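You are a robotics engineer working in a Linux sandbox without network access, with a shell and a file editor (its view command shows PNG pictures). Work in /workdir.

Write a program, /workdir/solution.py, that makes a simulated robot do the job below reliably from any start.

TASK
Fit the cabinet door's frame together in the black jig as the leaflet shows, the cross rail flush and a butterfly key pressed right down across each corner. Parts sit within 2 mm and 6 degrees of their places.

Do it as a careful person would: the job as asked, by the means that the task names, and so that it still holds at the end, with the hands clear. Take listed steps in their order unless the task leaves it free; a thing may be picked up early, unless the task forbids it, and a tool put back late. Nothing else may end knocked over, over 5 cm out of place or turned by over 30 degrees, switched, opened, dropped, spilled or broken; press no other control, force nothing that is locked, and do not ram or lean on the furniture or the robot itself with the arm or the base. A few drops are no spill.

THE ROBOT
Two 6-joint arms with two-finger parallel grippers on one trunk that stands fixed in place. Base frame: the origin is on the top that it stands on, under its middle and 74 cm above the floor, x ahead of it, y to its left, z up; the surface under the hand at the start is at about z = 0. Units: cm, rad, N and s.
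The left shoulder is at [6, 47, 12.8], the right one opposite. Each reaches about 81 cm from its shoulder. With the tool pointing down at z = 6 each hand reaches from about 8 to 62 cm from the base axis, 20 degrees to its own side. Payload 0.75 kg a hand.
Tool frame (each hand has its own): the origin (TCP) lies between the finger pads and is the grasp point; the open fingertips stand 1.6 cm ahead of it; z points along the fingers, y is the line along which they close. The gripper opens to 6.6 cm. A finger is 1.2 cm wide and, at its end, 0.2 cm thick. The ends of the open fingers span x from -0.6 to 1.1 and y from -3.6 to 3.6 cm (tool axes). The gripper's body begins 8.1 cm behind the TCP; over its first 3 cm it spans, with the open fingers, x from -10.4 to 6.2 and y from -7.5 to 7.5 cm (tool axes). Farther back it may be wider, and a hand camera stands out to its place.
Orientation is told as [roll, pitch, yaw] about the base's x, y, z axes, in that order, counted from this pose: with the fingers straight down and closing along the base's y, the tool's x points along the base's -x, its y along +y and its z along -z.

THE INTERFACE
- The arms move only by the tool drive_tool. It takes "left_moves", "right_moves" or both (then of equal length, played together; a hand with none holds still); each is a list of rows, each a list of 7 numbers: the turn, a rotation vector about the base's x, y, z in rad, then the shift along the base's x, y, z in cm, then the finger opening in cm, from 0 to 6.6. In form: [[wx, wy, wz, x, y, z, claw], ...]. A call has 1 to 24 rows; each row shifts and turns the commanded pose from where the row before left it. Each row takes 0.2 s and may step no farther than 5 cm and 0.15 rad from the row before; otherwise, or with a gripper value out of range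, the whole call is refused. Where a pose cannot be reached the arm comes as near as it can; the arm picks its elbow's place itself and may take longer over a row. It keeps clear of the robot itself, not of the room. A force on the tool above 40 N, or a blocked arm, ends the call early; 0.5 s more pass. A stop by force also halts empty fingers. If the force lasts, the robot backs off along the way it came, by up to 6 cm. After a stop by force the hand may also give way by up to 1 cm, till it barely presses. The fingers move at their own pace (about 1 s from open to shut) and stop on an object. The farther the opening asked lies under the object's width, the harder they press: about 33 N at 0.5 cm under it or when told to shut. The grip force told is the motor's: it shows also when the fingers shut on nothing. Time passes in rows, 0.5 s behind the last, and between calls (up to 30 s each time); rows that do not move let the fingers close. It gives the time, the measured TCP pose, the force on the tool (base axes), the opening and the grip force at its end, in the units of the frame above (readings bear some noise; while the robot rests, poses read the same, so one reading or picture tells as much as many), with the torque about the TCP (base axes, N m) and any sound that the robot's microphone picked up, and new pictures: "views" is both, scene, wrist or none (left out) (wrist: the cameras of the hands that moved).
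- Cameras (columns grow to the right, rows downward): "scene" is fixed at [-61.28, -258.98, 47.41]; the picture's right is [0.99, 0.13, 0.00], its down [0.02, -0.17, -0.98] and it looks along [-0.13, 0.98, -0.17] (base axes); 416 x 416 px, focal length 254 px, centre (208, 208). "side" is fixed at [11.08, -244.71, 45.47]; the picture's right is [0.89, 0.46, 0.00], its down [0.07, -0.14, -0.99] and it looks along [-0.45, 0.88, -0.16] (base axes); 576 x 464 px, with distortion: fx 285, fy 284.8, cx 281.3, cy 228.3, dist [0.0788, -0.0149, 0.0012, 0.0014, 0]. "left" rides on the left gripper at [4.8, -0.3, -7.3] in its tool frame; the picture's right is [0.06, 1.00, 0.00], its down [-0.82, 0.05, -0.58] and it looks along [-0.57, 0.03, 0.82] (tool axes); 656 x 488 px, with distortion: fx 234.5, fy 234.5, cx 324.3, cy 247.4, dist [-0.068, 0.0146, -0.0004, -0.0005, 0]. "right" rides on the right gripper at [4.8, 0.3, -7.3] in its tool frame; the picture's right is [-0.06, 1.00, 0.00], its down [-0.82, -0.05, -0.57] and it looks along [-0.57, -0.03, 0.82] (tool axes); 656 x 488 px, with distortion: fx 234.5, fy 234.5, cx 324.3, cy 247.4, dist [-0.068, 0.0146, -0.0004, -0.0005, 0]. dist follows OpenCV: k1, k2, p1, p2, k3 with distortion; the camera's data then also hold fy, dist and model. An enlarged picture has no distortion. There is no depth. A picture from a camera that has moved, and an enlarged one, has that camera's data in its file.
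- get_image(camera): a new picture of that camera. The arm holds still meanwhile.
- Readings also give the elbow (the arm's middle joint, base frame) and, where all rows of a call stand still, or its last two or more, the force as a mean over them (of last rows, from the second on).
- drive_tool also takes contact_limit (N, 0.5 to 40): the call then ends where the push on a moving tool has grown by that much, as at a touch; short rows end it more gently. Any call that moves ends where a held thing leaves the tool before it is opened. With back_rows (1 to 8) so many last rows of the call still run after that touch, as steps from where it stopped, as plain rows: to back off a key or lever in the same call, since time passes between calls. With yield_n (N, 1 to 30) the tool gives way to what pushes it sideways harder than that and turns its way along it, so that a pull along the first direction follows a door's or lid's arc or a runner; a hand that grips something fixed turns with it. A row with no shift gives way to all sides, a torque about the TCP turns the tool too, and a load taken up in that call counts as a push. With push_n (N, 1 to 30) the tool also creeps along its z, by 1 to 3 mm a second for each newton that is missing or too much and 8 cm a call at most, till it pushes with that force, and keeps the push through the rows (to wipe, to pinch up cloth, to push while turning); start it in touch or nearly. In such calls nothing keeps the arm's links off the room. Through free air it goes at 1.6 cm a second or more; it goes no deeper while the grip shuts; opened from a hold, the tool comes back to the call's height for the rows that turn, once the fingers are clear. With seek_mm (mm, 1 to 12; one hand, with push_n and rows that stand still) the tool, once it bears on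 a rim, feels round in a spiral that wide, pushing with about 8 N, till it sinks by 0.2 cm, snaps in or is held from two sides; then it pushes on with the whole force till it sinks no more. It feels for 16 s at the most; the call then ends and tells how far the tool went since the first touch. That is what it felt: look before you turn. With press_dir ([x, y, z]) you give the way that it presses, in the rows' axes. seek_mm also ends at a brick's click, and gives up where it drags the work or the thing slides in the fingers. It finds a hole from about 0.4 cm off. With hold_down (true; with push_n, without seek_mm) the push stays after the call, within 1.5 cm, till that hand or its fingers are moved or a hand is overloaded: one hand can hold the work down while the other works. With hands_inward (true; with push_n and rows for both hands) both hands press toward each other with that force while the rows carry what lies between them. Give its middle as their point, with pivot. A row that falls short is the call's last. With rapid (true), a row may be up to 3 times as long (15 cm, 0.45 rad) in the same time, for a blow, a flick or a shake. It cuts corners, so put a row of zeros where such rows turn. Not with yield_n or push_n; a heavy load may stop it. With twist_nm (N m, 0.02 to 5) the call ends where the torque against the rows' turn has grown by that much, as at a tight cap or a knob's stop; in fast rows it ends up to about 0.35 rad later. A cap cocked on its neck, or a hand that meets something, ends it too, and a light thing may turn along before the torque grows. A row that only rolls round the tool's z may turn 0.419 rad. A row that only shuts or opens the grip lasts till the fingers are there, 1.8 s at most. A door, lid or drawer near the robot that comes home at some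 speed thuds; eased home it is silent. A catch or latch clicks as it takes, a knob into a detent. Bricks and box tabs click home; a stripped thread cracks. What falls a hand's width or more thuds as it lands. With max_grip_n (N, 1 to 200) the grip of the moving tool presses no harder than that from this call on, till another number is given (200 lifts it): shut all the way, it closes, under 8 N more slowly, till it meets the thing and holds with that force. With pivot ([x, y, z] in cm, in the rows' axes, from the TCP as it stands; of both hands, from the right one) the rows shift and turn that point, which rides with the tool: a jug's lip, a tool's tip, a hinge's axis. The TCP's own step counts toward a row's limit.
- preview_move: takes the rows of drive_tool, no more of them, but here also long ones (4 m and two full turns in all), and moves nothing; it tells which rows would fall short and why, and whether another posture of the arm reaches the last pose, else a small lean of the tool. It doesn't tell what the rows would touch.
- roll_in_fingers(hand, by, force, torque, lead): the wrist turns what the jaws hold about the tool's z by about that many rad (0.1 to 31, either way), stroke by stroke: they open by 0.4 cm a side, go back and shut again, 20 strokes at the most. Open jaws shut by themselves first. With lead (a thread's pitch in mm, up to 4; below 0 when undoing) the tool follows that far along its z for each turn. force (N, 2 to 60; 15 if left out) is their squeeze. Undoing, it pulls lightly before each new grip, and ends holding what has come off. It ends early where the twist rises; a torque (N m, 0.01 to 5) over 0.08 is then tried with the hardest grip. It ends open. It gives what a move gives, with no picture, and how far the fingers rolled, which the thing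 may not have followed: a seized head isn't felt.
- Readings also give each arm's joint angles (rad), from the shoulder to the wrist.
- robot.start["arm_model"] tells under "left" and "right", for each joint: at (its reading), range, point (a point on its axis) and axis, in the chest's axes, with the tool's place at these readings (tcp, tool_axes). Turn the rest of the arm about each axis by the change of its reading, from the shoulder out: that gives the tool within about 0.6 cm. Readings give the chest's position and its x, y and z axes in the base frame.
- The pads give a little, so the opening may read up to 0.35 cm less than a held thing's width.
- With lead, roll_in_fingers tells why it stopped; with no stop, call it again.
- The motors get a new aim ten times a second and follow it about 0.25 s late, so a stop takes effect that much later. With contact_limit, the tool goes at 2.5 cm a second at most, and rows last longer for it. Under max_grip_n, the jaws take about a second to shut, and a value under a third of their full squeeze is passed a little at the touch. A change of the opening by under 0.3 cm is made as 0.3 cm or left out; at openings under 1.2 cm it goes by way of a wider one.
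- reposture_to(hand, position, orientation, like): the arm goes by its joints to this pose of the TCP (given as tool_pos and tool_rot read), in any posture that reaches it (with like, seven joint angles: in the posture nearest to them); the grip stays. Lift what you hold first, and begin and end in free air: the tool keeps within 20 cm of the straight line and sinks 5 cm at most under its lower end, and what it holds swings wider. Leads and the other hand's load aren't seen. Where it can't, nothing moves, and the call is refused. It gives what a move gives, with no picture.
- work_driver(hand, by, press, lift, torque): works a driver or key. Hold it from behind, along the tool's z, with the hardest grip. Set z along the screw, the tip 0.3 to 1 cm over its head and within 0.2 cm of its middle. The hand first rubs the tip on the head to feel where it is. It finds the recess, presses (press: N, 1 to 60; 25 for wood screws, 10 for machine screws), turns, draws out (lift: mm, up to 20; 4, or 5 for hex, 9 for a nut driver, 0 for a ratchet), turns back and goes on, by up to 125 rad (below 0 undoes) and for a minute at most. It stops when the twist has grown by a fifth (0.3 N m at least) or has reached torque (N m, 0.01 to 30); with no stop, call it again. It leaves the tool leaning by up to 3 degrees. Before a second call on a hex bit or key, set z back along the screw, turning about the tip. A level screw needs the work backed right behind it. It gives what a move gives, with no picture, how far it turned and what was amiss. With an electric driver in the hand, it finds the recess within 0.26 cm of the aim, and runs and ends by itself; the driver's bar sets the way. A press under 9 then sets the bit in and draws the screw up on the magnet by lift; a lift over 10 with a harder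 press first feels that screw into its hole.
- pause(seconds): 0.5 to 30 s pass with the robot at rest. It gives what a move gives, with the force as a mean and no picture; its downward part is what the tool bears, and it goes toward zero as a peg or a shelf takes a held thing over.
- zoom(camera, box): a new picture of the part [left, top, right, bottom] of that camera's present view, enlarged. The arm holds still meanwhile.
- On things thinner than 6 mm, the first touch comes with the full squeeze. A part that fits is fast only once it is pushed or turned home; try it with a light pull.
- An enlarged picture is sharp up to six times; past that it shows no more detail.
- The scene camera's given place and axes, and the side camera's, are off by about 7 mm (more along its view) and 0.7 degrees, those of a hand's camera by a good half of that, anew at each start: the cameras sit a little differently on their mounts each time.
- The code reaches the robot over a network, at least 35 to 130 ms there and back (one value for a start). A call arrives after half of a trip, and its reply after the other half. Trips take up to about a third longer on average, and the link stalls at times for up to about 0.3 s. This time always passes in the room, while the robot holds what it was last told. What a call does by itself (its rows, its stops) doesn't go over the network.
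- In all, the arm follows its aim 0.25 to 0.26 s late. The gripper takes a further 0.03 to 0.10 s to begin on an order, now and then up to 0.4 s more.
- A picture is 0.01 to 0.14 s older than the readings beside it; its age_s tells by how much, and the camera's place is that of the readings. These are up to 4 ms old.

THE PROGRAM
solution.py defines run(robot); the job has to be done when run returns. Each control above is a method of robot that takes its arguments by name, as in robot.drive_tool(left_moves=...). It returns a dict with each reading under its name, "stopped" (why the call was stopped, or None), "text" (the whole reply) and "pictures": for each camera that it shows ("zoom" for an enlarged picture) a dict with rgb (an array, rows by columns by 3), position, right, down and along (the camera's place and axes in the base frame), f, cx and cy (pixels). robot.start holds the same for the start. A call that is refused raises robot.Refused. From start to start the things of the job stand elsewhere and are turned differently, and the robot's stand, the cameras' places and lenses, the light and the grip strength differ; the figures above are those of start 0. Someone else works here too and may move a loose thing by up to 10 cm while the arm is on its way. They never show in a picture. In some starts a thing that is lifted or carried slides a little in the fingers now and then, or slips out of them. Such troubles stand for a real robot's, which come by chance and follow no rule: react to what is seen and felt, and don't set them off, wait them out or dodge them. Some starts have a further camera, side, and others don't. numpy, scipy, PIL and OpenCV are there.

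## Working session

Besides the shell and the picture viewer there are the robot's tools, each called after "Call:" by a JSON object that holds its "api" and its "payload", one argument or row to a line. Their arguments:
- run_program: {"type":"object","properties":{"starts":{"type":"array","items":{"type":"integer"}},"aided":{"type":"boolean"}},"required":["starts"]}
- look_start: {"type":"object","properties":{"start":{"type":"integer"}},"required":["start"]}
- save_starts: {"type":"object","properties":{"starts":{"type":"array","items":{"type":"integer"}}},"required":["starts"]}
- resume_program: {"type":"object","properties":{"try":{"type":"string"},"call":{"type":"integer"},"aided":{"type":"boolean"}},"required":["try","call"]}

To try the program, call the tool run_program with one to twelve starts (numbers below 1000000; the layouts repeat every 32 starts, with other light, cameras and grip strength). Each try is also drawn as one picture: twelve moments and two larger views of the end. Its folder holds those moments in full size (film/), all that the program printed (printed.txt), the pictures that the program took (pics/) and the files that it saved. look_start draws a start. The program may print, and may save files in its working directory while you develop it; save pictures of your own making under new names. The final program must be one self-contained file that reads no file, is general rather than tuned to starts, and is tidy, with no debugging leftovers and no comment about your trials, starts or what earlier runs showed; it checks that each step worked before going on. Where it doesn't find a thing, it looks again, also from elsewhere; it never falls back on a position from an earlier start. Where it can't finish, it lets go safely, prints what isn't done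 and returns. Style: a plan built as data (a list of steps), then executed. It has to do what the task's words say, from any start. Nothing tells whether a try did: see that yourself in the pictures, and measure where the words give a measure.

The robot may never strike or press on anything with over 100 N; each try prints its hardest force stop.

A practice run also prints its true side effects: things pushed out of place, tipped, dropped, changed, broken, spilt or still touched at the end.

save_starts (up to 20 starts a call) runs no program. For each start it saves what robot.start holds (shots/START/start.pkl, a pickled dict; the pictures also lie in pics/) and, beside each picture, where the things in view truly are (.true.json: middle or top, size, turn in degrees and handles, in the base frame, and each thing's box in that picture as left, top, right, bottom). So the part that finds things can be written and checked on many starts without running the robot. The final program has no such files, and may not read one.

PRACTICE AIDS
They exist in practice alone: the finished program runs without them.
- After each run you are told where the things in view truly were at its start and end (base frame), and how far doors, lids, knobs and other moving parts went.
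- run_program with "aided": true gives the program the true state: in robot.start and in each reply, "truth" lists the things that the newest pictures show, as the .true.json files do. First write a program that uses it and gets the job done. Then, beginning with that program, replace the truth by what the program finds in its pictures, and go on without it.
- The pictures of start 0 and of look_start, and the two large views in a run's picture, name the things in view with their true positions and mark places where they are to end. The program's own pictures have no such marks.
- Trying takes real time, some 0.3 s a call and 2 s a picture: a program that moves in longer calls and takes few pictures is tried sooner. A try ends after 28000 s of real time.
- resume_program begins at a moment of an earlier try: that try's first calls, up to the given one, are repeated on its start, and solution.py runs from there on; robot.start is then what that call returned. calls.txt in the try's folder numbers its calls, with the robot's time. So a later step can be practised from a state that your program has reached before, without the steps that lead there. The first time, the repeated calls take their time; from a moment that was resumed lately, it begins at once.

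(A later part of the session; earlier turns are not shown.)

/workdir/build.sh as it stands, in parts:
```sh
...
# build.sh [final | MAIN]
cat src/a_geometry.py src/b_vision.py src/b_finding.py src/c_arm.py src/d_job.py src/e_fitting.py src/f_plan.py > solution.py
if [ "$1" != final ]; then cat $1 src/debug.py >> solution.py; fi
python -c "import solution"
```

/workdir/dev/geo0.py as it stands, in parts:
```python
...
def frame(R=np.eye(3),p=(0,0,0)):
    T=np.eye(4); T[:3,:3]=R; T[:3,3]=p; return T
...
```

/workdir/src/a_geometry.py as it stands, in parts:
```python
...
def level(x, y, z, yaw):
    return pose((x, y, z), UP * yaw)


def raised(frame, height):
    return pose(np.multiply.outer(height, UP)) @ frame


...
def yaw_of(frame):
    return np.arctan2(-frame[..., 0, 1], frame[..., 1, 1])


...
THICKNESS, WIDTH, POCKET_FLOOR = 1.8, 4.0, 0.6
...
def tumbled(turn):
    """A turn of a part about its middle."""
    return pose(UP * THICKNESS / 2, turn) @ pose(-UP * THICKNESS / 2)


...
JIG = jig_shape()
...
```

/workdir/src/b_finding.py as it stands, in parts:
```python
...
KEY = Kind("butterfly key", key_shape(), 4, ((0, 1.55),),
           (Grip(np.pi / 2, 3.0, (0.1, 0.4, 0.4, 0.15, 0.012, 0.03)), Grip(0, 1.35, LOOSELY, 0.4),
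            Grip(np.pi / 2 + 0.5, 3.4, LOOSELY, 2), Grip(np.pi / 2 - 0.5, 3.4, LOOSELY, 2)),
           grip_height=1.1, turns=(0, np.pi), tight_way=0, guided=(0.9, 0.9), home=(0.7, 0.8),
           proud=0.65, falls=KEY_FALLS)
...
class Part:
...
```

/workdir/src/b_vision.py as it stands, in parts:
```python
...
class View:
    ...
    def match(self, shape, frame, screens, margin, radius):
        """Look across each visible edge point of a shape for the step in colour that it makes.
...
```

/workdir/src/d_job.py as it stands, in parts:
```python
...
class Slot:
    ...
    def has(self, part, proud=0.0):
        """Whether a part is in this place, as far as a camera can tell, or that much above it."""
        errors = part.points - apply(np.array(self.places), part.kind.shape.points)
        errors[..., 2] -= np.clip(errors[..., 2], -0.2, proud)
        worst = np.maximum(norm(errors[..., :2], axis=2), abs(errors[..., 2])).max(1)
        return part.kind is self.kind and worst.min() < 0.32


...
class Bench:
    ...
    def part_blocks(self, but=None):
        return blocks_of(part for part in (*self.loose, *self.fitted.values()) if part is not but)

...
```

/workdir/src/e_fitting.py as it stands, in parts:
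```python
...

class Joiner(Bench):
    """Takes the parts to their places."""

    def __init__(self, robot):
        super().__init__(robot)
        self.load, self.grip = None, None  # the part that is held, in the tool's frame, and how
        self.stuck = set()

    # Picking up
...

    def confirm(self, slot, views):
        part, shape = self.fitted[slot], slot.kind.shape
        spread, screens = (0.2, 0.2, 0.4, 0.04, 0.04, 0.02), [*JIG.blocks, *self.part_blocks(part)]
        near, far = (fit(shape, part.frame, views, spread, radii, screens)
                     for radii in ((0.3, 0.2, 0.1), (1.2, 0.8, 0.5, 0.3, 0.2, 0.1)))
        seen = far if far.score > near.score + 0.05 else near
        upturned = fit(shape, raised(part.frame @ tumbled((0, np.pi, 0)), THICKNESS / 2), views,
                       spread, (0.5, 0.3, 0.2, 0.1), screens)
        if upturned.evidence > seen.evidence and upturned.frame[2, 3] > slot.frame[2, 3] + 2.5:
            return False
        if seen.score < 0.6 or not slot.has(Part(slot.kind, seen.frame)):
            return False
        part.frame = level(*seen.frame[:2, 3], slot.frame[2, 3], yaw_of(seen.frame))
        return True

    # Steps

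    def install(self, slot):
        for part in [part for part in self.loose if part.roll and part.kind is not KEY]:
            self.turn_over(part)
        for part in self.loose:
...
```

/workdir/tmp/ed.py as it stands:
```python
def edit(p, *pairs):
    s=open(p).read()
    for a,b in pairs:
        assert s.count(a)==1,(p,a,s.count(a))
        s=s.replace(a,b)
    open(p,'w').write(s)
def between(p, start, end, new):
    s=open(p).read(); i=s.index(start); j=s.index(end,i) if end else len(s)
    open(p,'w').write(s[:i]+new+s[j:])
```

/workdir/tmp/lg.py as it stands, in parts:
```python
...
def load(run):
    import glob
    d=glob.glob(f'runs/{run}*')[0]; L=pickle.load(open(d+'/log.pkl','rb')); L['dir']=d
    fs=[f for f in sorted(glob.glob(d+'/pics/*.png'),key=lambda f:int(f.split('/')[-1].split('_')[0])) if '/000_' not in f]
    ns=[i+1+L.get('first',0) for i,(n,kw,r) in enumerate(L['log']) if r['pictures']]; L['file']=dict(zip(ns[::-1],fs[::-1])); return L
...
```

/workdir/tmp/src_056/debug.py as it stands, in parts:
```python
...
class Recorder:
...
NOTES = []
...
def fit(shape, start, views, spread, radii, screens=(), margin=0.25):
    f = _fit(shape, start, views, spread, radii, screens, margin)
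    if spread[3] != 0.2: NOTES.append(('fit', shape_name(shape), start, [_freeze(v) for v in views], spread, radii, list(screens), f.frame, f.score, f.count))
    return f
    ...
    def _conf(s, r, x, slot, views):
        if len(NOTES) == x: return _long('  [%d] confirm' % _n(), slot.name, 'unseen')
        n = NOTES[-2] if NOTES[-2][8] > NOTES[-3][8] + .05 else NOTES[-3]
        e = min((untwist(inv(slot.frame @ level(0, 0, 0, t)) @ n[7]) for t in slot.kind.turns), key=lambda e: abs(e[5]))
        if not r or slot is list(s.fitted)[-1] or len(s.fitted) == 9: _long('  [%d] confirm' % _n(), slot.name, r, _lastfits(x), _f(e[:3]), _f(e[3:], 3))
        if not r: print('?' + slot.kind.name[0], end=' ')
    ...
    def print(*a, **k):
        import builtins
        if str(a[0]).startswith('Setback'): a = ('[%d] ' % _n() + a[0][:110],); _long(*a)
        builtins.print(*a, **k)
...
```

```bash
cd /workdir; cat > tmp/e3.py <<'E'
import sys; sys.path[:0]=['tmp']
from ed import *
between('src/e_fitting.py',"    def confirm(self","    # Steps",'''    def confirm(self, slot, views):
        """Whether the views show a slot's part in place, right down and the right way up."""
        part, kind = self.fitted[slot], slot.kind
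        spread, screens = (0.2, 0.2, 0.4, 0.04, 0.04, 0.02), [*JIG.blocks, *self.part_blocks(part)]
        near, far = (fit(kind.shape, part.frame, views, spread, radii, screens)
                     for radii in ((0.3, 0.2, 0.1), (1.2, 0.8, 0.5, 0.3, 0.2, 0.1)))
        seen, floor = far if far.score > near.score + 0.05 else near, slot.frame[2, 3]
        if seen.score < 0.6 or not slot.has(Part(kind, seen.frame)):
            return False
        if kind.proud and seen.frame[2, 3] > floor + FLUSH:
            return False
        if kind is not KEY:
            start = raised(part.frame @ tumbled((0, np.pi, 0)), THICKNESS / 2)
            upturned = fit(kind.shape, start, views, spread, (0.5, 0.3, 0.2, 0.1), screens)
            if upturned.evidence > seen.evidence and upturned.frame[2, 3] > floor + 2.5:
                return False
        part.frame = level(*seen.frame[:2, 3], floor, yaw_of(seen.frame))
        return True

''')
edit('src/e_fitting.py',("class Joiner(Bench):","FLUSH = 0.2  # by how much a pressed part may stand above its place\n\n\nclass Joiner(Bench):"))
edit('src/debug.py',("n = NOTES[-2] if NOTES[-2][8] > NOTES[-3][8] + .05 else NOTES[-3]","n = NOTES[x + 1] if NOTES[x + 1][8] > NOTES[x][8] + .05 else NOTES[x]"))
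E
python tmp/e3.py; ./build.sh; df -h /workdir | tail -1; du -sh runs
```

```text
/dev/vda        252G  6.5G   75G   8% /
4.9G	runs
```

Call:
{"api": "run_program", "payload": {
  "starts": [101,103,106,109,111,114,116,118,121,122,125,127],
  "aided": true
}}

```text
start 101: the program ran to its end; ended at 1116 s after 732 calls; force stops 0; side effects: none; picture: runs/058_start101/film.png
truly, at the start (base frame, cm): long maple rail middle [35.5, 17.0, 0.9], turned 0.0 degrees; long maple rail middle [21.0, 25.4, 0.9], turned 179.0 degrees; short maple side middle [26.3, -26.3, 0.9], turned 14.0 degrees; short maple side middle [44.1, -45.2, 0.9], turned -177.0 degrees; walnut cross rail middle [31.9, 33.3, 0.9], turned 159.0 degrees; walnut butterfly key middle [19.5, -52.2, 1.0], turned 92.0 degrees; walnut butterfly key middle [31.2, -44.1, 1.0], turned 27.0 degrees; walnut butterfly key middle [42.1, -25.6, 1.0], turned 105.0 degrees; walnut butterfly key middle [53.7, -35.6, 1.0], turned -143.0 degrees; cabinet door leaflet middle [61.8, -4.9, 13.3], turned -90.0 degrees; new sanding sleeve middle [31.0, 43.5, 3.8], turned -90.0 degrees
truly, at the end (base frame, cm): long maple rail middle [28.5, -5.0, 2.4], turned -90.0 degrees; long maple rail middle [43.5, -5.0, 2.4], turned 90.0 degrees; short maple side middle [36.0, 6.0, 2.4], turned -180.0 degrees; short maple side middle [36.0, -16.0, 2.4], turned 0.0 degrees; walnut cross rail middle [36.0, -5.0, 2.4], turned 0.0 degrees; walnut butterfly key middle [28.7, -15.8, 3.1], turned 135.0 degrees; walnut butterfly key middle [43.3, 5.8, 3.1], turned -46.0 degrees; walnut butterfly key middle [43.3, -15.8, 3.1], turned 45.0 degrees; walnut butterfly key middle [28.7, 5.8, 3.1], turned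 -135.0 degrees; worn sanding sleeve middle [38.0, 61.0, 12.4], turned -90.0 degrees; blue scrap tray middle [34.0, 83.5, 1.8], turned -90.0 degrees; new sanding sleeve middle [31.0, 43.5, 3.8], turned -90.0 degrees; maple guide bar middle [29.5, -87.0, 0.9], turned 0.0 degrees
[71] survey llsscbbbb tall 2 cal [6, 6]
l8/0 [122] Setback in 'fit the far rail': the right arm was stopped (stopped in row 6 (right hand): the held thing left t
[171] survey llsscbbbb tall 2 cal [6, 8]
l10/2 l9/2 s9/0 s15/1 s17/1 c13/0 c11/0 b10/0 b8/1 b6/0 b14/1 b10/0 The frame is fitted together.
calls 732 real 636 s, cpu 76 s

start 103: the program ran to its end; ended at 1051 s after 700 calls; force stops 0; side effects: none; picture: runs/058_start103/film.png
truly, at the start (base frame, cm): long maple rail middle [29.1, 19.5, 0.9], turned -1.0 degrees; long maple rail middle [25.2, 28.2, 0.9], turned 170.0 degrees; short maple side middle [18.5, -22.6, 0.9], turned 87.0 degrees; short maple side middle [58.7, -40.2, 0.9], turned -95.0 degrees; walnut cross rail middle [49.8, 34.9, 0.9], turned -171.0 degrees; walnut butterfly key middle [19.3, -46.2, 1.0], turned 51.0 degrees; walnut butterfly key middle [24.4, -38.5, 1.0], turned 96.0 degrees; walnut butterfly key middle [36.2, -35.8, 1.0], turned 139.0 degrees; walnut butterfly key middle [35.9, -30.2, 1.0], turned 161.0 degrees; cabinet door leaflet middle [60.7, -4.8, 13.3], turned -90.0 degrees; new sanding sleeve middle [31.0, 43.5, 3.8], turned -90.0 degrees
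truly, at the end (base frame, cm): long maple rail middle [28.5, -5.0, 2.4], turned -90.0 degrees; long maple rail middle [43.5, -5.0, 2.4], turned 90.0 degrees; short maple side middle [36.0, 6.0, 2.4], turned -180.0 degrees; short maple side middle [36.0, -16.0, 2.4], turned 0.0 degrees; walnut cross rail middle [36.0, -5.0, 2.4], turned -180.0 degrees; walnut butterfly key middle [28.7, -15.8, 3.1], turned -45.0 degrees; walnut butterfly key middle [28.6, 5.8, 3.1], turned 45.0 degrees; walnut butterfly key middle [43.2, 5.8, 3.1], turned 135.0 degrees; walnut butterfly key middle [43.3, -15.9, 3.1], turned 45.0 degrees; spindle knob middle [38.0, 61.0, 18.7], turned -90.0 degrees; worn sanding sleeve middle [38.0, 61.0, 12.4], turned -90.0 degrees; blue scrap tray middle [34.0, 83.5, 1.8], turned -90.0 degrees; maple guide bar middle [29.5, -87.0, 0.9], turned 0.0 degrees; new sanding sleeve middle [31.0, 43.5, 3.8], turned -90.0 degrees
[71] survey llsscbbbb tall 2 cal [6, 6]
l7/0 l8/0 l8/0 s13/0 s14/1 s14/0 c13/0 c13/0 b10/0 b9/1 b7/1 b10/0 b9/0 b11/0 The frame is fitted together.
calls 700 real 643 s, cpu 79 s

start 106: the program ran to its end; ended at 1381 s after 892 calls; force stops 0; side effects: none; picture: runs/058_start106/film.png
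truly, at the start (base frame, cm): long maple rail middle [35.4, 19.6, 0.9], turned -5.0 degrees; long maple rail middle [50.1, 28.2, 0.9], turned 2.0 degrees; short maple side middle [25.4, -25.6, 0.9], turned 128.0 degrees; short maple side middle [50.9, -36.3, 0.9], turned -55.0 degrees; walnut cross rail middle [49.4, 43.2, 0.9], turned 138.0 degrees; walnut butterfly key middle [30.6, -38.6, 1.0], turned -128.0 degrees; walnut butterfly key middle [23.6, -47.7, 1.0], turned -16.0 degrees; walnut butterfly key middle [46.7, -23.4, 1.0], turned -60.0 degrees; cabinet door leaflet middle [61.4, 0.2, 13.3], turned -92.0 degrees; new sanding sleeve middle [31.0, 48.5, 3.8], turned -90.0 degrees
truly, at the end (base frame, cm): long maple rail middle [43.5, 0.1, 2.4], turned 90.0 degrees; long maple rail middle [28.5, 0.0, 2.4], turned -90.0 degrees; short maple side middle [36.0, 11.0, 2.4], turned -180.0 degrees; short maple side middle [36.0, -11.0, 2.4], turned 0.0 degrees; walnut cross rail middle [36.0, 0.0, 2.4], turned 1.0 degrees; walnut butterfly key middle [28.6, -10.9, 3.1], turned -45.0 degrees; spindle knob middle [38.0, 66.0, 18.7], turned -90.0 degrees; clamping washer middle [38.0, 66.0, 17.0], turned -90.0 degrees; worn sanding sleeve middle [38.0, 66.0, 12.4], turned -90.0 degrees; new sanding sleeve middle [31.0, 48.5, 3.8], turned -90.0 degrees; maple guide bar middle [29.5, -82.0, 0.9], turned 0.0 degrees; blue scrap tray middle [34.0, 88.5, 1.8], turned -90.0 degrees
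[72] survey llsscbbbb tall 2 cal [6, 6]
[76] Setback in 'fit the far rail': the long rail is no longer where it was
[117] survey llsscbbbb tall 2 cal [6, 6]
l8/0 l9/0 s11/0 s17/0 [300] Setback in 'fit the right side': the right arm was stopped (stopped in row 8 (right hand): the held thing left
[354] survey scbbb tall 2 cal [14, 7]
[354] TURN short side -2
s15/0 s12/0 c11/0 b8/0 b11/1 b9/0 b11/0 b9/1 [783] Setback in 'fit the near right key': no butterfly key is to be seen
[831] survey b tall 2 cal [21, 13]
b9/0 The frame is fitted together.
calls 892 real 819 s, cpu 135 s

start 109: the program ran to its end; ended at 1657 s after 985 calls; force stops 0; side effects: none; picture: runs/058_start109/film.png
truly, at the start (base frame, cm): long maple rail middle [27.7, 22.0, 0.9], turned -176.0 degrees; long maple rail middle [36.0, 32.0, 0.9], turned -12.0 degrees; short maple side middle [31.4, -41.1, 0.9], turned 42.0 degrees; short maple side middle [26.5, -28.1, 0.9], turned 179.0 degrees; walnut cross rail middle [38.2, 43.9, 0.9], turned 19.0 degrees; walnut butterfly key middle [25.2, -20.1, 1.0], turned 98.0 degrees; walnut butterfly key middle [31.2, -22.9, 1.0], turned -2.0 degrees; walnut butterfly key middle [52.1, -28.5, 1.0], turned 132.0 degrees; cabinet door leaflet middle [57.4, 0.0, 13.3], turned -90.0 degrees; new sanding sleeve middle [26.0, 48.5, 3.8], turned -90.0 degrees
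truly, at the end (base frame, cm): long maple rail middle [38.5, 0.0, 2.4], turned 90.0 degrees; long maple rail middle [23.5, 0.0, 2.4], turned -90.0 degrees; short maple side middle [31.0, -11.0, 2.4], turned 0.0 degrees; short maple side middle [31.0, 11.0, 2.4], turned -180.0 degrees; walnut cross rail middle [31.0, 0.0, 2.4], turned 180.0 degrees; walnut butterfly key middle [38.3, -10.8, 3.1], turned -135.0 degrees; walnut butterfly key middle [38.3, 10.8, 3.1], turned 135.0 degrees; walnut butterfly key middle [23.7, 10.9, 3.1], turned -134.0 degrees; walnut butterfly key middle [23.7, -10.7, 3.1], turned 135.0 degrees; worn sanding sleeve middle [33.0, 66.0, 12.4], turned -90.0 degrees; new sanding sleeve middle [26.0, 48.5, 3.8], turned -90.0 degrees; maple guide bar middle [24.5, -82.0, 0.9], turned 0.0 degrees; blue scrap tray middle [29.0, 88.5, 1.8], turned -90.0 degrees; sanding machine leaflet middle [57.4, 87.5, 13.3], turned -90.0 degrees
[77] survey llsscbbbb tall 2 cal [8, 6]
[92] Setback in 'fit the far rail': the left arm was stopped (stopped in row 5 (left hand): the held thing left the
[138] survey llsscbbbb tall 2 cal [8, 6]
l30/12 l11/0 s11/0 s15/0 s18/1 [389] Setback in 'fit the cross rail': the left arm was stopped (stopped in row 5 (left hand): the held thing left t
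[442] survey cbbbb tall 2 cal [14, 10]
c16/6 ?c ?c ?c [518] Setback in 'fit the cross rail': the cross rail is not in its place
[564] survey cbbbb tall 2 cal [20, 12]
c13/2 [604] Setback in 'fit the cross rail': the cross rail has not stayed in
[651] survey cbbbb tall 2 cal [20, 14]
b11/0 b11/3 b10/0 b10/1 b10/1 b17/7 The frame is fitted together.
calls 985 real 1051 s, cpu 195 s

start 111: the program ran to its end; ended at 971 s after 668 calls; force stops 0; side effects: none; picture: runs/058_start111/film.png
truly, at the start (base frame, cm): long maple rail middle [30.3, 23.4, 0.9], turned 1.0 degrees; long maple rail middle [27.2, 31.5, 0.9], turned 1.0 degrees; short maple side middle [31.8, -22.1, 0.9], turned 6.0 degrees; short maple side middle [37.3, -31.7, 0.9], turned -179.0 degrees; walnut cross rail middle [39.4, 42.6, 0.9], turned 148.0 degrees; walnut butterfly key middle [30.0, -45.9, 1.0], turned -102.0 degrees; walnut butterfly key middle [28.3, -40.2, 1.0], turned 142.0 degrees; cabinet door leaflet middle [57.4, 0.0, 13.3], turned -90.0 degrees
truly, at the end (base frame, cm): long maple rail middle [38.5, 0.0, 2.4], turned 90.0 degrees; long maple rail middle [23.5, 0.1, 2.4], turned -90.0 degrees; short maple side middle [31.0, 11.0, 2.4], turned 180.0 degrees; short maple side middle [31.1, -11.0, 2.4], turned 0.0 degrees; walnut cross rail middle [31.0, 0.0, 2.4], turned 180.0 degrees; walnut butterfly key middle [23.7, -10.8, 3.1], turned 135.0 degrees; walnut butterfly key middle [23.7, 10.9, 3.1], turned -135.0 degrees; walnut butterfly key middle [38.3, 10.9, 3.1], turned -45.0 degrees; worn sanding sleeve middle [33.0, 66.0, 12.4], turned -90.0 degrees; new sanding sleeve middle [26.0, 48.5, 3.8], turned -90.0 degrees; maple guide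 bar middle [24.5, -82.0, 0.9], turned 0.0 degrees; sanding machine leaflet middle [57.4, 87.5, 13.3], turned -90.0 degrees
[72] survey llsscbbbb tall 2 cal [6, 6]
l9/0 l11/0 s11/0 s17/0 s12/0 c11/0 b9/0 b10/0 b12/0 b10/0 b11/0 b9/0 b10/1 The frame is fitted together.
calls 668 real 617 s, cpu 79 s

start 114: the program ran to its end; ended at 917 s after 645 calls; force stops 0; side effects: none; picture: runs/058_start114/film.png
truly, at the start (base frame, cm): long maple rail middle [33.5, 20.7, 0.9], turned 8.0 degrees; long maple rail middle [35.3, 31.2, 0.9], turned 0.0 degrees; short maple side middle [13.3, -7.7, 0.9], turned 96.0 degrees; short maple side middle [30.1, -21.7, 0.9], turned 162.0 degrees; walnut cross rail middle [35.4, 40.9, 0.9], turned 12.0 degrees; walnut butterfly key middle [21.7, -41.7, 1.0], turned -31.0 degrees; walnut butterfly key middle [30.1, -39.5, 1.0], turned -109.0 degrees; walnut butterfly key middle [55.1, -25.9, 1.0], turned -23.0 degrees; cabinet door leaflet middle [61.8, -0.3, 13.3], turned -89.0 degrees; new sanding sleeve middle [31.0, 48.5, 3.8], turned -90.0 degrees
truly, at the end (base frame, cm): long maple rail middle [28.5, 0.0, 2.4], turned -90.0 degrees; long maple rail middle [43.5, 0.0, 2.4], turned 90.0 degrees; short maple side middle [36.0, 11.0, 2.4], turned 180.0 degrees; short maple side middle [36.0, -11.0, 2.4], turned 0.0 degrees; walnut cross rail middle [36.0, 0.0, 2.4], turned -180.0 degrees; walnut butterfly key middle [28.6, -10.8, 3.1], turned 135.0 degrees; walnut butterfly key middle [28.7, 10.8, 3.1], turned -135.0 degrees; walnut butterfly key middle [43.3, 10.8, 3.1], turned 135.0 degrees; walnut butterfly key middle [43.3, -10.8, 3.1], turned -135.0 degrees; worn sanding sleeve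 middle [38.0, 66.0, 12.4], turned -90.0 degrees; new sanding sleeve middle [31.0, 48.5, 3.8], turned -90.0 degrees; maple guide bar middle [29.5, -82.0, 0.9], turned 0.0 degrees; blue scrap tray middle [34.0, 88.5, 1.8], turned -90.0 degrees
[72] survey llsscbbbb tall 2 cal [6, 6]
l9/0 l10/2 s16/0 s18/0 [251] Setback in 'fit the cross rail': the cross rail is no longer where it was
[293] survey cbbbb tall 2 cal [12, 8]
c10/1 b10/0 b10/0 b8/0 b9/1 b8/0 b10/0 The frame is fitted together.
calls 645 real 527 s, cpu 49 s

start 116: the program ran to its end; ended at 1081 s after 695 calls; force stops 0; side effects: none; picture: runs/058_start116/film.png
truly, at the start (base frame, cm): long maple rail middle [30.2, 7.6, 0.9], turned 4.0 degrees; long maple rail middle [37.5, 16.7, 0.9], turned -1.0 degrees; short maple side middle [22.8, -61.6, 0.9], turned -159.0 degrees; short maple side middle [23.3, -38.0, 0.9], turned 136.0 degrees; walnut cross rail middle [45.0, 26.4, 0.9], turned 22.0 degrees; walnut butterfly key middle [24.7, -50.2, 1.0], turned -115.0 degrees; walnut butterfly key middle [45.9, -43.6, 1.0], turned 102.0 degrees; walnut butterfly key middle [52.2, -52.9, 1.0], turned -114.0 degrees; walnut butterfly key middle [46.9, -48.8, 1.0], turned 27.0 degrees; spindle knob middle [38.0, 51.0, 18.7], turned -90.0 degrees; clamping washer middle [38.0, 51.0, 17.0], turned -90.0 degrees; worn sanding sleeve middle [38.0, 51.0, 12.4], turned -90.0 degrees; new sanding sleeve middle [31.0, 33.5, 3.8], turned -90.0 degrees; blue scrap tray middle [34.0, 73.5, 1.8], turned -90.0 degrees; sanding machine leaflet middle [62.3, 72.5, 13.3], turned -90.0 degrees; cabinet door leaflet middle [59.9, -19.0, 13.3], turned -90.0 degrees
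truly, at the end (base frame, cm): long maple rail middle [43.5, -15.0, 2.4], turned 90.0 degrees; long maple rail middle [28.5, -14.9, 2.4], turned -90.0 degrees; short maple side middle [36.1, -26.0, 2.4], turned 0.0 degrees; short maple side middle [36.0, -4.0, 2.4], turned -180.0 degrees; walnut cross rail middle [36.0, -15.0, 2.4], turned 0.0 degrees; walnut butterfly key middle [28.8, -25.8, 3.1], turned 135.0 degrees; spindle knob middle [38.0, 51.0, 18.7], turned -90.0 degrees; clamping washer middle [38.0, 51.0, 17.0], turned -90.0 degrees; worn sanding sleeve middle [38.0, 51.0, 12.4], turned -90.0 degrees; blue scrap tray middle [34.0, 73.5, 1.8], turned -90.0 degrees; maple guide bar middle [29.5, -97.0, 0.9], turned 0.0 degrees; new sanding sleeve middle [31.0, 33.5, 3.8], turned -90.0 degrees; sanding machine leaflet middle [62.3, 72.5, 13.3], turned -90.0 degrees
[74] survey llsscbbbb tall 2 cal [6, 6]
l8/0 l9/1 l12/0 l12/0 s17/0 s14/0 c8/0 [372] Setback in 'fit the cross rail': the right arm was stopped (stopped in row 5 (right hand): the held thing left
[421] survey cbbbb tall 2 cal [6, 16]
c15/1 b9/0 b11/1 b10/0 b9/0 The frame is fitted together.
calls 695 real 662 s, cpu 89 s

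start 118: the program ran to its end; ended at 907 s after 586 calls; force stops 0; side effects: none; picture: runs/058_start118/film.png
truly, at the start (base frame, cm): long maple rail middle [17.2, 15.9, 0.9], turned 8.0 degrees; long maple rail middle [25.9, 23.8, 0.9], turned -2.0 degrees; short maple side middle [26.4, -50.0, 0.9], turned 179.0 degrees; short maple side middle [6.1, -21.5, 0.9], turned 133.0 degrees; walnut cross rail middle [38.8, 36.4, 0.9], turned 146.0 degrees; walnut butterfly key middle [27.3, -27.9, 1.0], turned -128.0 degrees; walnut butterfly key middle [25.2, -35.9, 1.0], turned -121.0 degrees; walnut butterfly key middle [41.6, -36.6, 1.0], turned 11.0 degrees; walnut butterfly key middle [33.3, -29.0, 1.0], turned -9.0 degrees; cabinet door leaflet middle [51.3, -4.1, 13.3], turned -89.0 degrees
truly, at the end (base frame, cm): long maple rail middle [18.5, -5.0, 2.4], turned -90.0 degrees; long maple rail middle [33.5, -5.0, 2.4], turned 90.0 degrees; short maple side middle [26.0, 6.0, 2.4], turned -180.0 degrees; short maple side middle [26.0, -16.0, 2.4], turned 0.0 degrees; walnut cross rail middle [26.0, -5.0, 2.4], turned 0.0 degrees; walnut butterfly key middle [18.7, -15.8, 3.1], turned 136.0 degrees; walnut butterfly key middle [18.7, 5.8, 3.1], turned -135.0 degrees; walnut butterfly key middle [33.4, 5.9, 3.1], turned 135.0 degrees; walnut butterfly key middle [33.3, -15.8, 3.1], turned 45.0 degrees; spindle knob middle [28.0, 61.0, 18.7], turned -90.0 degrees; clamping washer middle [28.0, 61.0, 17.0], turned -90.0 degrees; worn sanding sleeve middle [28.0, 61.0, 12.4], turned -90.0 degrees; blue scrap tray middle [24.0, 83.5, 1.8], turned -90.0 degrees; new sanding sleeve middle [21.0, 43.5, 3.8], turned -90.0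 degrees; maple guide bar middle [19.5, -87.0, 0.9], turned 0.0 degrees; sanding machine leaflet middle [52.4, 82.5, 13.3], turned -90.0 degrees
[71] survey llsscbbbb tall 2 cal [6, 6]
l8/1 l12/1 [152] Setback in 'fit the left side': the short side is no longer where it was
[196] survey sscbbbb tall 2 cal [10, 6]
s14/0 s15/2 c13/1 b19/12! b10/4 b8/0 b10/0 b10/1 The frame is fitted together.
calls 586 real 540 s, cpu 47 s

start 121: the program ran to its end; ended at 1568 s after 942 calls; force stops 0; side effects: none; picture: runs/058_start121/film.png
truly, at the start (base frame, cm): long maple rail middle [35.5, 18.1, 0.9], turned 3.0 degrees; long maple rail middle [35.4, 25.2, 0.9], turned -1.0 degrees; short maple side middle [13.6, -28.1, 0.9], turned 155.0 degrees; short maple side middle [43.0, -44.5, 0.9], turned -92.0 degrees; walnut cross rail middle [38.0, 36.3, 0.9], turned -3.0 degrees; walnut butterfly key middle [26.0, -40.6, 1.0], turned 168.0 degrees; walnut butterfly key middle [36.0, -32.2, 1.0], turned 167.0 degrees; walnut butterfly key middle [30.1, -36.1, 1.0], turned -59.0 degrees; walnut butterfly key middle [53.1, -32.7, 1.0], turned 47.0 degrees; cabinet door leaflet middle [62.1, -1.3, 13.3], turned -92.0 degrees; new sanding sleeve middle [31.0, 43.5, 3.8], turned -90.0 degrees
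truly, at the end (base frame, cm): long maple rail middle [28.5, -5.0, 2.4], turned -90.0 degrees; long maple rail middle [43.5, -5.0, 2.4], turned 90.0 degrees; short maple side middle [36.1, -16.0, 2.4], turned 0.0 degrees; short maple side middle [36.0, 6.0, 2.4], turned -180.0 degrees; walnut cross rail middle [36.0, -5.0, 2.4], turned 0.0 degrees; walnut butterfly key middle [28.7, -15.9, 3.1], turned -45.0 degrees; walnut butterfly key middle [43.3, -15.8, 3.1], turned 45.0 degrees; worn sanding sleeve middle [38.0, 61.0, 12.4], turned -90.0 degrees; new sanding sleeve middle [31.0, 43.5, 3.8], turned -90.0 degrees; blue scrap tray middle [34.0, 83.5, 1.8], turned -90.0 degrees; maple guide bar middle [29.5, -87.0, 0.9], turned 0.0 degrees
[71] survey llsscbbbb tall 2 cal [6, 6]
l7/0 l7/0 l8/1 s9/0 s14/0 s16/1 c9/0 [363] Setback in 'fit the cross rail': the right arm was stopped (stopped in row 6 (right hand): the held thing left
[411] survey cbbbb tall 2 cal [10, 12]
[411] TURN cross rail -2
[517] Setback in 'fit the cross rail': no hand can take the cross rail to its place
[569] survey cbbbb tall 2 cal [14, 14]
[569] TURN cross rail -2
c9/0 c11/0 b7/0 b8/0 b8/2 b10/0 The frame is fitted together.
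calls 942 real 934 s, cpu 166 s

start 122: the program ran to its end; ended at 1320 s after 867 calls; force stops 0; side effects: none; picture: runs/058_start122/film.png
truly, at the start (base frame, cm): long maple rail middle [31.6, 20.5, 0.9], turned -7.0 degrees; long maple rail middle [36.5, 28.6, 0.9], turned 3.0 degrees; short maple side middle [23.1, -26.3, 0.9], turned -24.0 degrees; short maple side middle [34.2, -45.9, 0.9], turned -162.0 degrees; walnut cross rail middle [40.8, 40.4, 0.9], turned -71.0 degrees; walnut butterfly key middle [10.4, -34.9, 1.0], turned 104.0 degrees; walnut butterfly key middle [35.5, -32.0, 1.0], turned -69.0 degrees; walnut butterfly key middle [41.3, -26.1, 1.0], turned 28.0 degrees; walnut butterfly key middle [47.8, -29.8, 1.0], turned 94.0 degrees; cabinet door leaflet middle [57.2, -3.5, 13.3], turned -90.0 degrees; new sanding sleeve middle [26.0, 48.5, 3.8], turned -90.0 degrees
truly, at the end (base frame, cm): long maple rail middle [38.5, 0.1, 2.4], turned 90.0 degrees; long maple rail middle [23.5, 0.0, 2.4], turned -90.0 degrees; short maple side middle [31.0, 11.0, 2.4], turned -180.0 degrees; short maple side middle [31.0, -11.0, 2.4], turned 0.0 degrees; walnut cross rail middle [31.0, 0.0, 2.4], turned -180.0 degrees; walnut butterfly key middle [23.6, -10.8, 3.1], turned -45.0 degrees; walnut butterfly key middle [38.3, -10.8, 3.1], turned 46.0 degrees; walnut butterfly key middle [38.3, 10.9, 3.1], turned 136.0 degrees; walnut butterfly key middle [23.7, 10.8, 3.1], turned 45.0 degrees; spindle knob middle [33.0, 66.0, 18.7], turned -90.0 degrees; clamping washer middle [33.0, 66.0, 17.0], turned -90.0 degrees; worn sanding sleeve middle [33.0, 66.0, 12.4], turned -90.0 degrees; new sanding sleeve middle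 [26.0, 48.5, 3.8], turned -90.0 degrees; maple guide bar middle [24.5, -82.0, 0.9], turned 0.0 degrees; blue scrap tray middle [29.0, 88.5, 1.8], turned -90.0 degrees; sanding machine leaflet middle [57.3, 87.5, 13.3], turned -90.0 degrees
[72] survey llsscbbbb tall 2 cal [6, 6]
[76] Setback in 'fit the far rail': the long rail is no longer where it was
[117] survey llsscbbbb tall 2 cal [6, 6]
l14/0 l16/1 s11/0 s11/1 s17/1 [334] Setback in 'fit the cross rail': the cross rail is no longer where it was
[376] survey cbbbb tall 2 cal [12, 8]
c13/1 [415] Setback in 'fit the cross rail': the cross rail has not stayed in
[462] survey cbbbb tall 2 cal [12, 10]
b12/0 b10/1 b11/0 b10/1 b9/2 [719] Setback in 'fit the near right key': no hand can take the butterfly key to its place
[767] survey b tall 2 cal [16, 16]
b9/0 b11/1 The frame is fitted together.
calls 867 real 810 s, cpu 138 s

start 125: the program ran to its end; ended at 1002 s after 688 calls; force stops 0; side effects: none; picture: runs/058_start125/film.png
truly, at the start (base frame, cm): long maple rail middle [27.6, 21.5, 0.9], turned -11.0 degrees; long maple rail middle [29.4, 33.6, 0.9], turned -1.0 degrees; short maple side middle [27.2, -20.7, 0.9], turned 12.0 degrees; short maple side middle [32.6, -31.3, 0.9], turned -3.0 degrees; walnut cross rail middle [38.3, 42.8, 0.9], turned 28.0 degrees; walnut butterfly key middle [5.8, -25.6, 1.0], turned -38.0 degrees; walnut butterfly key middle [24.6, -43.5, 1.0], turned -35.0 degrees; walnut butterfly key middle [23.3, -37.2, 1.0], turned -66.0 degrees; walnut butterfly key middle [39.9, -39.5, 1.0], turned 53.0 degrees; cabinet door leaflet middle [56.2, 9.0, 13.3], turned -91.0 degrees; new sanding sleeve middle [26.0, 48.5, 3.8], turned -90.0 degrees
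truly, at the end (base frame, cm): long maple rail middle [38.5, 0.1, 2.4], turned 90.0 degrees; long maple rail middle [23.5, 0.0, 2.4], turned -90.0 degrees; short maple side middle [31.0, 11.0, 2.4], turned -180.0 degrees; short maple side middle [31.1, -11.0, 2.4], turned 0.0 degrees; walnut cross rail middle [31.0, 0.0, 2.4], turned 0.0 degrees; walnut butterfly key middle [38.3, -10.8, 3.1], turned -134.0 degrees; walnut butterfly key middle [23.7, -10.8, 3.1], turned -45.0 degrees; walnut butterfly key middle [23.7, 10.8, 3.1], turned -134.0 degrees; walnut butterfly key middle [38.3, 10.9, 3.1], turned -45.0 degrees; worn sanding sleeve middle [33.0, 66.0, 12.4], turned -90.0 degrees; new sanding sleeve middle [26.0, 48.5, 3.8], turned -90.0 degrees; maple guide bar middle [24.5, -82.0, 0.9], turned 0.0 degrees; blue scrap tray middle [29.0, 88.5, 1.8], turned -90.0 degrees; sanding machine leaflet middle [57.3, 87.5, 13.3], turned -90.0 degrees
[76] survey llsscbbb tall 2 cal [6, 8]
l9/0 l10/0 s8/0 s21/0 [244] Setback in 'fit the right side': the short side is no longer where it was
[288] survey scbbbb tall 2 cal [12, 8]
s18/0 c14/0 b9/0 b13/2 b11/0 b9/0 b7/0 b9/0 The frame is fitted together.
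calls 688 real 620 s, cpu 76 s

start 127: the program ran to its end; ended at 924 s after 635 calls; force stops 0; side effects: none; picture: runs/058_start127/film.png
truly, at the start (base frame, cm): long maple rail middle [36.8, 20.7, 0.9], turned 1.0 degrees; long maple rail middle [32.3, 27.7, 0.9], turned 1.0 degrees; short maple side middle [16.9, -20.6, 0.9], turned 0.0 degrees; short maple side middle [30.5, -27.4, 0.9], turned -177.0 degrees; walnut cross rail middle [35.3, 36.8, 0.9], turned 172.0 degrees; walnut butterfly key middle [17.4, -27.7, 1.0], turned 7.0 degrees; walnut butterfly key middle [15.0, -35.2, 1.0], turned 136.0 degrees; walnut butterfly key middle [29.5, -34.5, 1.0], turned -108.0 degrees; walnut butterfly key middle [41.0, -35.9, 1.0], turned 139.0 degrees; cabinet door leaflet middle [55.2, -6.6, 13.3], turned -96.0 degrees
truly, at the end (base frame, cm): long maple rail middle [23.5, 0.1, 2.4], turned -90.0 degrees; long maple rail middle [38.5, 0.1, 2.4], turned 90.0 degrees; short maple side middle [31.0, 11.0, 2.4], turned -180.0 degrees; short maple side middle [31.0, -11.0, 2.4], turned 0.0 degrees; walnut cross rail middle [31.0, 0.0, 2.4], turned 0.0 degrees; walnut butterfly key middle [23.7, 10.9, 3.1], turned -135.0 degrees; walnut butterfly key middle [23.7, -10.8, 3.1], turned -45.0 degrees; walnut butterfly key middle [38.3, 10.9, 3.1], turned 135.0 degrees; walnut butterfly key middle [38.3, -10.8, 3.1], turned 45.0 degrees; new sanding sleeve middle [26.0, 48.5, 3.8], turned -90.0 degrees; maple guide bar middle [24.5, -82.0, 0.9], turned 0.0 degrees
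[71] survey llsscbbbb tall 2 cal [6, 6]
l8/0 l11/1 s11/0 s13/0 s14/0 c12/1 b12/0 b8/0 b9/0 b10/2 b9/1 b11/0 The frame is fitted together.
calls 635 real 521 s, cpu 44 s
```

```bash
cd /workdir; cat > tmp/fin.py <<'E'
import sys,glob; sys.path[:0]=['tmp']
from lg import *
W=np.array([(7.5,0,2.4),(0,11,2.4),(0,0,2.4),(7.3,10.8,3.1)])
for d in sorted(glob.glob('runs/%s*'%sys.argv[1])):
    L=load(d[5:]); T=[r['truth'] for _,_,r in L['log'] if r.get('truth') and r['pictures']][-2:]
    th={}
    for t in T:
        for x in (t['things'] if isinstance(t,dict) else t):
            if any(w in x['name'] for w in ('rail','side','key')): th[(x['name'],)+tuple(np.round(x['centre'],0))]=x
    c=np.mean([x['centre'] for x in th.values() if 'maple' in x['name']],0)*[1,1,0]
    E=np.array([min((abs(np.array(x['centre'])-c)-w for w in W),key=np.linalg.norm) for x in th.values()])
    print(d[5:],len(th),'xy %.2f z %.2f tilt %d'%(np.linalg.norm(E[:,:2],axis=1).max(),abs(E[:,2]).max(),max(x['tilt'] for x in th.values())),end=' | ')
E
python tmp/fin.py 058; echo; f(){ grep -v checkpoint runs/058_start$1/long.txt | awk -v a=$2 -v b=$3 '{if (match($0,/\[[0-9]+\]/)) n=substr($0,RSTART+1,RLENGTH-2)+0; if(n>=a&&n<=b) print}' | cut -c1-230; }; echo 109; f 109 440 680; echo 122; f 122 376 490
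```

```text
058_start101 9 xy 0.00 z 0.00 tilt 0 | 058_start103 9 xy 0.10 z 0.00 tilt 0 | 058_start106 9 xy 0.16 z 0.00 tilt 0 | 058_start109 9 xy 0.10 z 0.00 tilt 0 | 058_start111 9 xy 0.08 z 0.00 tilt 0 | 058_start114 9 xy 0.10 z 0.00 tilt 0 | 058_start116 9 xy 0.08 z 0.00 tilt 0 | 058_start118 9 xy 0.14 z 0.00 tilt 0 | 058_start121 9 xy 0.12 z 0.00 tilt 0 | 058_start122 9 xy 0.10 z 0.00 tilt 0 | 058_start125 9 xy 0.08 z 0.00 tilt 0 | 058_start127 9 xy 0.05 z 0.00 tilt 0 | 
109
  [442] entered butterfly key K0.52/168 K0.44/185 K0.47/197 0.12 -0.32 -0.11 -0.10 -0.08 0.01 False
  [442] entered butterfly key K0.39/169 K0.39/178 K0.27/183 -0.13 -0.30 0.26 -0.05 -0.05 -0.00 False
  [442] entered butterfly key K0.62/161 K0.50/200 K0.50/254 -0.07 0.08 -0.38 -0.00 0.04 0.01 False
  [442] entered butterfly key K0.51/148 K0.52/161 K0.44/165 0.09 0.07 0.41 -0.05 0.03 0.00 False
  [442] search butterfly key 0 0 0 cpu 20 -5.8 -20.0 -1.3 t0.02 | 0.1 -23.1 -1.5 t0.04 | 21.0 -28.6 -1.5 t0.00 | -10.6 -35.4 -1.5 t0.00
[442] survey cbbbb tall 2 cal [14, 10]
[442] cross rail left span 2.6 cost 0.2 lean 0.00 spot 0.0 
  [445] locate C0.79/294 0.02 0.07 -0.22 -0.00
  [451] locate C0.86/265 0.11 -0.02 -0.17 -0.01
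  [460] load w 2.5 C0.46/193 C0.89/188 C0.75/188 C0.90/187 0.089 0.119 0.316 -0.009 0.025 -0.004
  [463] load w 2.47 C0.39/188 C0.94/191 C0.94/191 C0.49/192 0.012 -0.027 -0.523 -0.001 0.004 0.009
  [463] gauge J0.90/81 R0.96/99 R1.00/4 0.015 0.003 0.034 0.000 0.000 0.013
  [481] settle True n 16 wig 6 0.0,0.6,7.2(4) 0.0,0.8,5.3*(4) 0.2,0.3,5.3*(2) 0.2,0.3,5.3(7) 0.2,-1.0,4.8*(8) 0.4,-1.2,4.8*(9) 0.4,-1.3,4.7*(9) 0.6,-2.0,3.8*(11) 2 -6 -50 F 3 -6 13
  [485] entered cross rail C0.63/278 C0.34/272 C0.36/270 0.04 -0.16 0.18 0.08 -0.01 -0.04 True
  [509] confirm cross rail False C0.62/588 C0.80/588 0.06 -0.31 0.54 -0.017 -0.063 -0.010
  [513] confirm cross rail False C0.61/588 C0.83/588 0.04 -0.29 0.51 -0.022 -0.064 -0.011
  [518] confirm cross rail False C0.69/588 C0.84/588 0.04 -0.33 0.53 -0.016 -0.065 -0.011
[518] Setback in 'fit the cross rail': the cross rail is not in its place
  [564] entered cross rail C0.49/588 C0.85/588 C0.85/588 -0.04 0.19 0.50 -0.03 0.06 -0.01 True
  [564] search cross rail 0 0 0 cpu 18 -0.0 0.2 0.5 t0.07
[564] survey cbbbb tall 2 cal [20, 12]
[564] cross rail left span 2.6 cost 0.1 lean 0.00 spot 0.0 
  [569] locate C0.79/247 -0.18 0.01 -0.14 0.00
  [574] locate C0.88/262 0.06 0.04 0.12 -0.00
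  [583] load w 2.5 C0.60/180 C0.90/184 C0.81/188 C0.74/172 -0.044 -0.091 0.126 0.007 0.007 -0.018
  [585] load w 2.5 C0.93/184 C0.87/183 C0.85/183 C0.81/182 -0.002 0.007 -0.008 0.004 -0.001 -0.000
  [585] gauge J0.82/79 R0.66/101 R1.00/4 -0.090 0.024 0.042 0.000 0.000 0.014
  [600] settle True n 13 wig 2 -0.3,-0.2,14.0(1) -0.7,0.7,10.0(0) -0.2,0.0,9.1(2) -0.1,-0.1,9.1(4) -0.1,-0.1,9.1*(4) -0.4,-1.9,2.5*(2) -0.3,-2.3,0.1(2) -0.3,-2.4,-0.0(4) -16 4 -8 F -1 4 8
  [604] entered cross rail C0.79/242 C0.74/246 C0.58/272 -0.20 0.09 -0.47 0.06 0.07 0.01 False
[604] Setback in 'fit the cross rail': the cross rail has not stayed in
  [651] entered cross rail C0.83/559 C0.84/567 C0.55/588 0.12 -0.04 -0.04 -0.04 0.00 0.02 True
  [651] search cross rail -0 -0 0 cpu 20 0.1 -0.0 -0.0 t0.04
[651] survey cbbbb tall 2 cal [20, 14]
  [671] confirm cross rail True C0.83/565 C0.84/570 C0.52/692 0.12 -0.04 0.02 -0.041 0.008 0.015
[671] far left key right span 3.0 cost 1.0 lean 0.00 spot 0.0 RELAY -15 0 -2
  [674] locate K0.99/122 0.10 0.12 -0.09 0.01
  [680] locate K0.99/122 -0.01 -0.02 -0.04 -0.00
122
[376] survey cbbbb tall 2 cal [12, 8]
[376] cross rail left span 2.6 cost 0.1 lean 0.00 spot 0.0 
  [380] locate C0.93/271 0.05 -0.02 -0.25 0.00
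  [386] locate C0.93/257 -0.05 0.09 0.18 0.00
  [394] load w 2.48 C0.88/166 C0.90/164 C0.80/167 C0.76/165 0.054 -0.014 0.214 -0.001 -0.013 -0.006
  [396] load w 2.48 C0.87/164 C0.89/166 C0.90/166 C0.65/161 0.044 -0.010 -0.046 0.007 0.013 -0.001
  [396] gauge J0.88/77 R1.00/84 R1.00/4 0.005 0.041 0.073 0.000 0.000 0.009
  [411] settle True n 13 wig 1 -0.6,-0.5,18.7(1) 0.1,-0.5,16.6(2) 1.2,0.7,13.4(1) 1.5,0.3,9.5(0) 2.0,-0.4,7.5(2) 2.1,-0.5,7.2(4) 1.0,0.2,2.9*(1) 1.3,0.2,1.2(3) -2 -7 -4 F 2 -3 4
  [415] entered cross rail C0.69/252 C0.73/265 C0.79/262 -0.00 0.50 0.48 0.26 0.00 -0.00 False
[415] Setback in 'fit the cross rail': the cross rail has not stayed in
  [462] entered cross rail C0.85/583 C0.85/585 C0.55/588 0.07 0.03 0.03 -0.04 0.01 0.01 True
  [462] search cross rail 0 0 0 cpu 19 0.1 0.0 0.0 t0.04
[462] survey cbbbb tall 2 cal [12, 10]
  [479] confirm cross rail True C0.84/575 C0.84/575 C0.44/692 0.09 0.01 0.02 -0.040 0.009 0.012
[479] far left key right span 3.0 cost 1.0 lean 0.00 spot 0.0 RELAY -16 -0 -2
  [482] locate K0.98/107 -0.02 0.16 -0.22 -0.02
  [488] locate K0.99/122 0.01 0.02 0.01 0.00
```

```bash
cd /workdir; cat > tmp/f.sh <<'E'
grep -v checkpoint runs/$1/long.txt | awk -v a=$2 -v b=$3 '{if (match($0,/\[[0-9]+\]/)) n=substr($0,RSTART+1,RLENGTH-2)+0; if(n>=a&&n<=b) print}' | grep -v "entered.*False" | cut -c1-${4:-200}
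E
sh tmp/f.sh 058_start121 400 690; echo; sh tmp/f.sh 058_start122 716 800; echo; sh tmp/f.sh 058_start106 300 356;  sh tmp/f.sh 058_start106 783 835
```

```text
  [411] search cross rail -21 5 4 cpu 16 -20.9 1.4 0.3 t3.14
[411] survey cbbbb tall 2 cal [10, 12]
[411] TURN cross rail -2
  handover left cost 4.6 | lean 0.45 spot 3.0 | lean 0.45 spot 0.0 -8 5 29
  [416] locate C0.83/346 0.11 -0.01 0.05 -0.01
  [422] locate C0.87/346 -0.01 -0.03 -0.01 -0.00
  [431] load w 2.51 C0.78/263 C0.78/264 C0.77/264 C0.66/243 0.052 0.061 0.075 -0.013 -0.003 -0.008
  [434] load w 2.51 C0.94/85 C0.94/85 C0.92/90 C0.62/42 0.004 0.062 -0.161 0.024 0.023 -0.003
  [437] locate C0.71/127 -0.25 0.36 0.22 -0.00
  [439] locate C0.83/133 -0.04 0.30 -0.26 -0.00
  [446] load w 2.51 C0.72/71 C0.70/71 C0.86/72 C0.70/69 0.303 0.096 0.571 0.002 0.024 -0.014
  [517] search cross rail -8 6 8 cpu 20 -14.4 -3.3 2.1 t2.81
[517] Setback in 'fit the cross rail': no hand can take the cross rail to its place
  [563] search cross rail -14 -3 2 cpu 18 -14.4 -3.3 2.1 t2.83
  [569] search cross rail -8 6 8 cpu 19 -14.4 -3.3 2.1 t2.81
[569] survey cbbbb tall 2 cal [14, 14]
[569] TURN cross rail -2
  handover right cost 3.8 | lean -0.75 spot 3.0 | lean -0.45 spot 0.0 -9 5 18
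  [574] locate C0.80/304 -0.04 0.12 -0.06 -0.01
  [580] locate C0.88/257 0.01 0.01 0.04 -0.00
  [588] load w 2.51 C0.56/93 C0.84/92 C0.61/99 C0.70/108 -0.089 -0.001 -0.083 0.003 0.006 -0.001
  [592] load w 2.51 C0.69/36 C0.92/36 C0.89/38 C0.65/43 -0.084 0.069 -0.152 -0.047 -0.002 -0.004
  [595] locate C0.95/147 -0.22 -0.12 -0.40 0.01
  [597] locate C0.99/137 0.08 0.09 -0.01 0.00
  [604] load w 2.51 C0.85/104 C0.84/103 C0.80/105 C0.72/161 0.073 0.017 0.019 -0.000 -0.007 0.001
  [631] search cross rail -21 25 -1 cpu 16 -21.4 24.9 -1.7 t0.03
[631] cross rail left span 2.6 cost 1.2 lean 0.00 spot 0.0 RELAY -21 5 -2
  [634] locate C0.97/263 0.05 0.04 0.04 0.00
  [640] locate C0.97/251 0.02 0.10 0.19 -0.00
  [648] load w 2.51 C0.90/163 C0.91/165 C0.91/165 C0.68/160 -0.073 -0.016 -0.054 0.011 -0.020 -0.002
  [650] load w 2.51 C0.91/163 C0.91/163 C0.91/163 C0.76/162 0.001 0.000 0.009 -0.000 0.002 -0.000
  [661] settle True n 9 wig 0 -0.0,-1.8,15.5(1) 0.4,-0.3,10.4(0) 0.2,-0.4,8.6(0) 0.5,-0.8,7.3(1) 0.0,-0.4,4.9(1) 0.1,-0.4,2.3(1) 0.1,-0.6,1.0(2) 0.0,-1.1,0.6(4) -7 -3 0 F -1 -0 8
[664] cross rail right span 2.6 cost 0.2 lean 0.15 spot 0.0 
  [670] locate C0.88/259 -0.12 0.23 -0.20 -0.01
  [676] locate C0.90/249 0.08 -0.02 0.18 -0.00
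  [684] load w 2.51 C0.92/155 C0.92/154 C0.92/154 C0.84/147 -0.071 -0.022 0.010 -0.003 -0.020 0.008
  [687] load w 2.51 C0.88/154 C0.83/155 C0.83/155 C0.77/151 0.074 -0.003 0.015 0.001 -0.005 0.001
  [687] gauge J0.79/84 R1.00/5 R1.00/71 -0.098 -0.144 0.032 0.000 0.000 0.000

  [719] confirm far right key True K0.77/173 K0.77/173 0.03 -0.07 -0.05 -0.035 -0.005 0.001
[719] Setback in 'fit the near right key': no hand can take the butterfly key to its place
  [767] search butterfly key 7 -11 1 cpu 17 -20.8 -34.7 -1.5 t0.00
[767] survey b tall 2 cal [16, 16]
[767] near right key right span 3.4 cost 15.7 lean 0.45 spot 0.0 RELAY -16 5 -2
  [769] locate K0.97/70 0.25 -0.14 -0.21 -0.03
  [775] locate K0.99/70 -0.02 0.03 0.02 0.01
  [783] load w 3.3 K0.94/70 K0.94/70 K0.94/70 K0.94/70 0.175 -0.107 0.190 -0.000 -0.047 0.001
  [786] load w 3.3 K0.84/70 K0.83/70 K0.80/70 K0.77/70 0.023 -0.030 0.010 -0.017 -0.010 -0.006
  [797] settle True n 9 wig 0 -0.2,-0.0,20.1(0) -0.3,-0.2,16.3(0) 0.6,-0.0,12.2(0) -0.4,-0.4,8.5(0) 1.4,0.4,4.9(0) -1.4,-0.3,1.6(0) -1.2,-0.0,1.6(2) -0.4,0.8,1.5(4) 14 5 4 F 0 -2 6
[800] near right key right span 3.0 cost 0.0 lean 0.00 spot 0.0 

  [300] STOPPED stopped in row 8 (right hand): the held thing left the tool; the commanded pose is now the measured one
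[300] Setback in 'fit the right side': the right arm was stopped (stopped in row 8 (right hand): the held thing left
  [348] search short side 7 -20 4 cpu 12 9.0 -30.9 0.5 t3.13
  [354] search butterfly key 0 0 0 cpu 18 -21.7 -29.8 -1.5 t0.00 | -5.6 -38.9 -1.5 t0.00 | 10.2 -23.0 -1.5 t0.00
[354] survey scbbb tall 2 cal [14, 7]
[354] TURN short side -2
  handover right cost 4.6 | lean 0.60 spot -3.0 | lean 0.45 spot 0.0 -9 0 19
  [783] confirm far right key True K0.85/170 K0.86/170 0.07 0.00 -0.13 0.018 0.014 -0.001
[783] Setback in 'fit the near right key': no butterfly key is to be seen
  [831] search butterfly key 7 -11 1 cpu 18 -12.4 -47.8 -1.5 t0.00
[831] survey b tall 2 cal [21, 13]
[831] near right key right span 3.0 cost 1.6 lean 0.45 spot 0.0 
  [834] locate K1.00/70 -0.13 0.00 0.10 0.00
```

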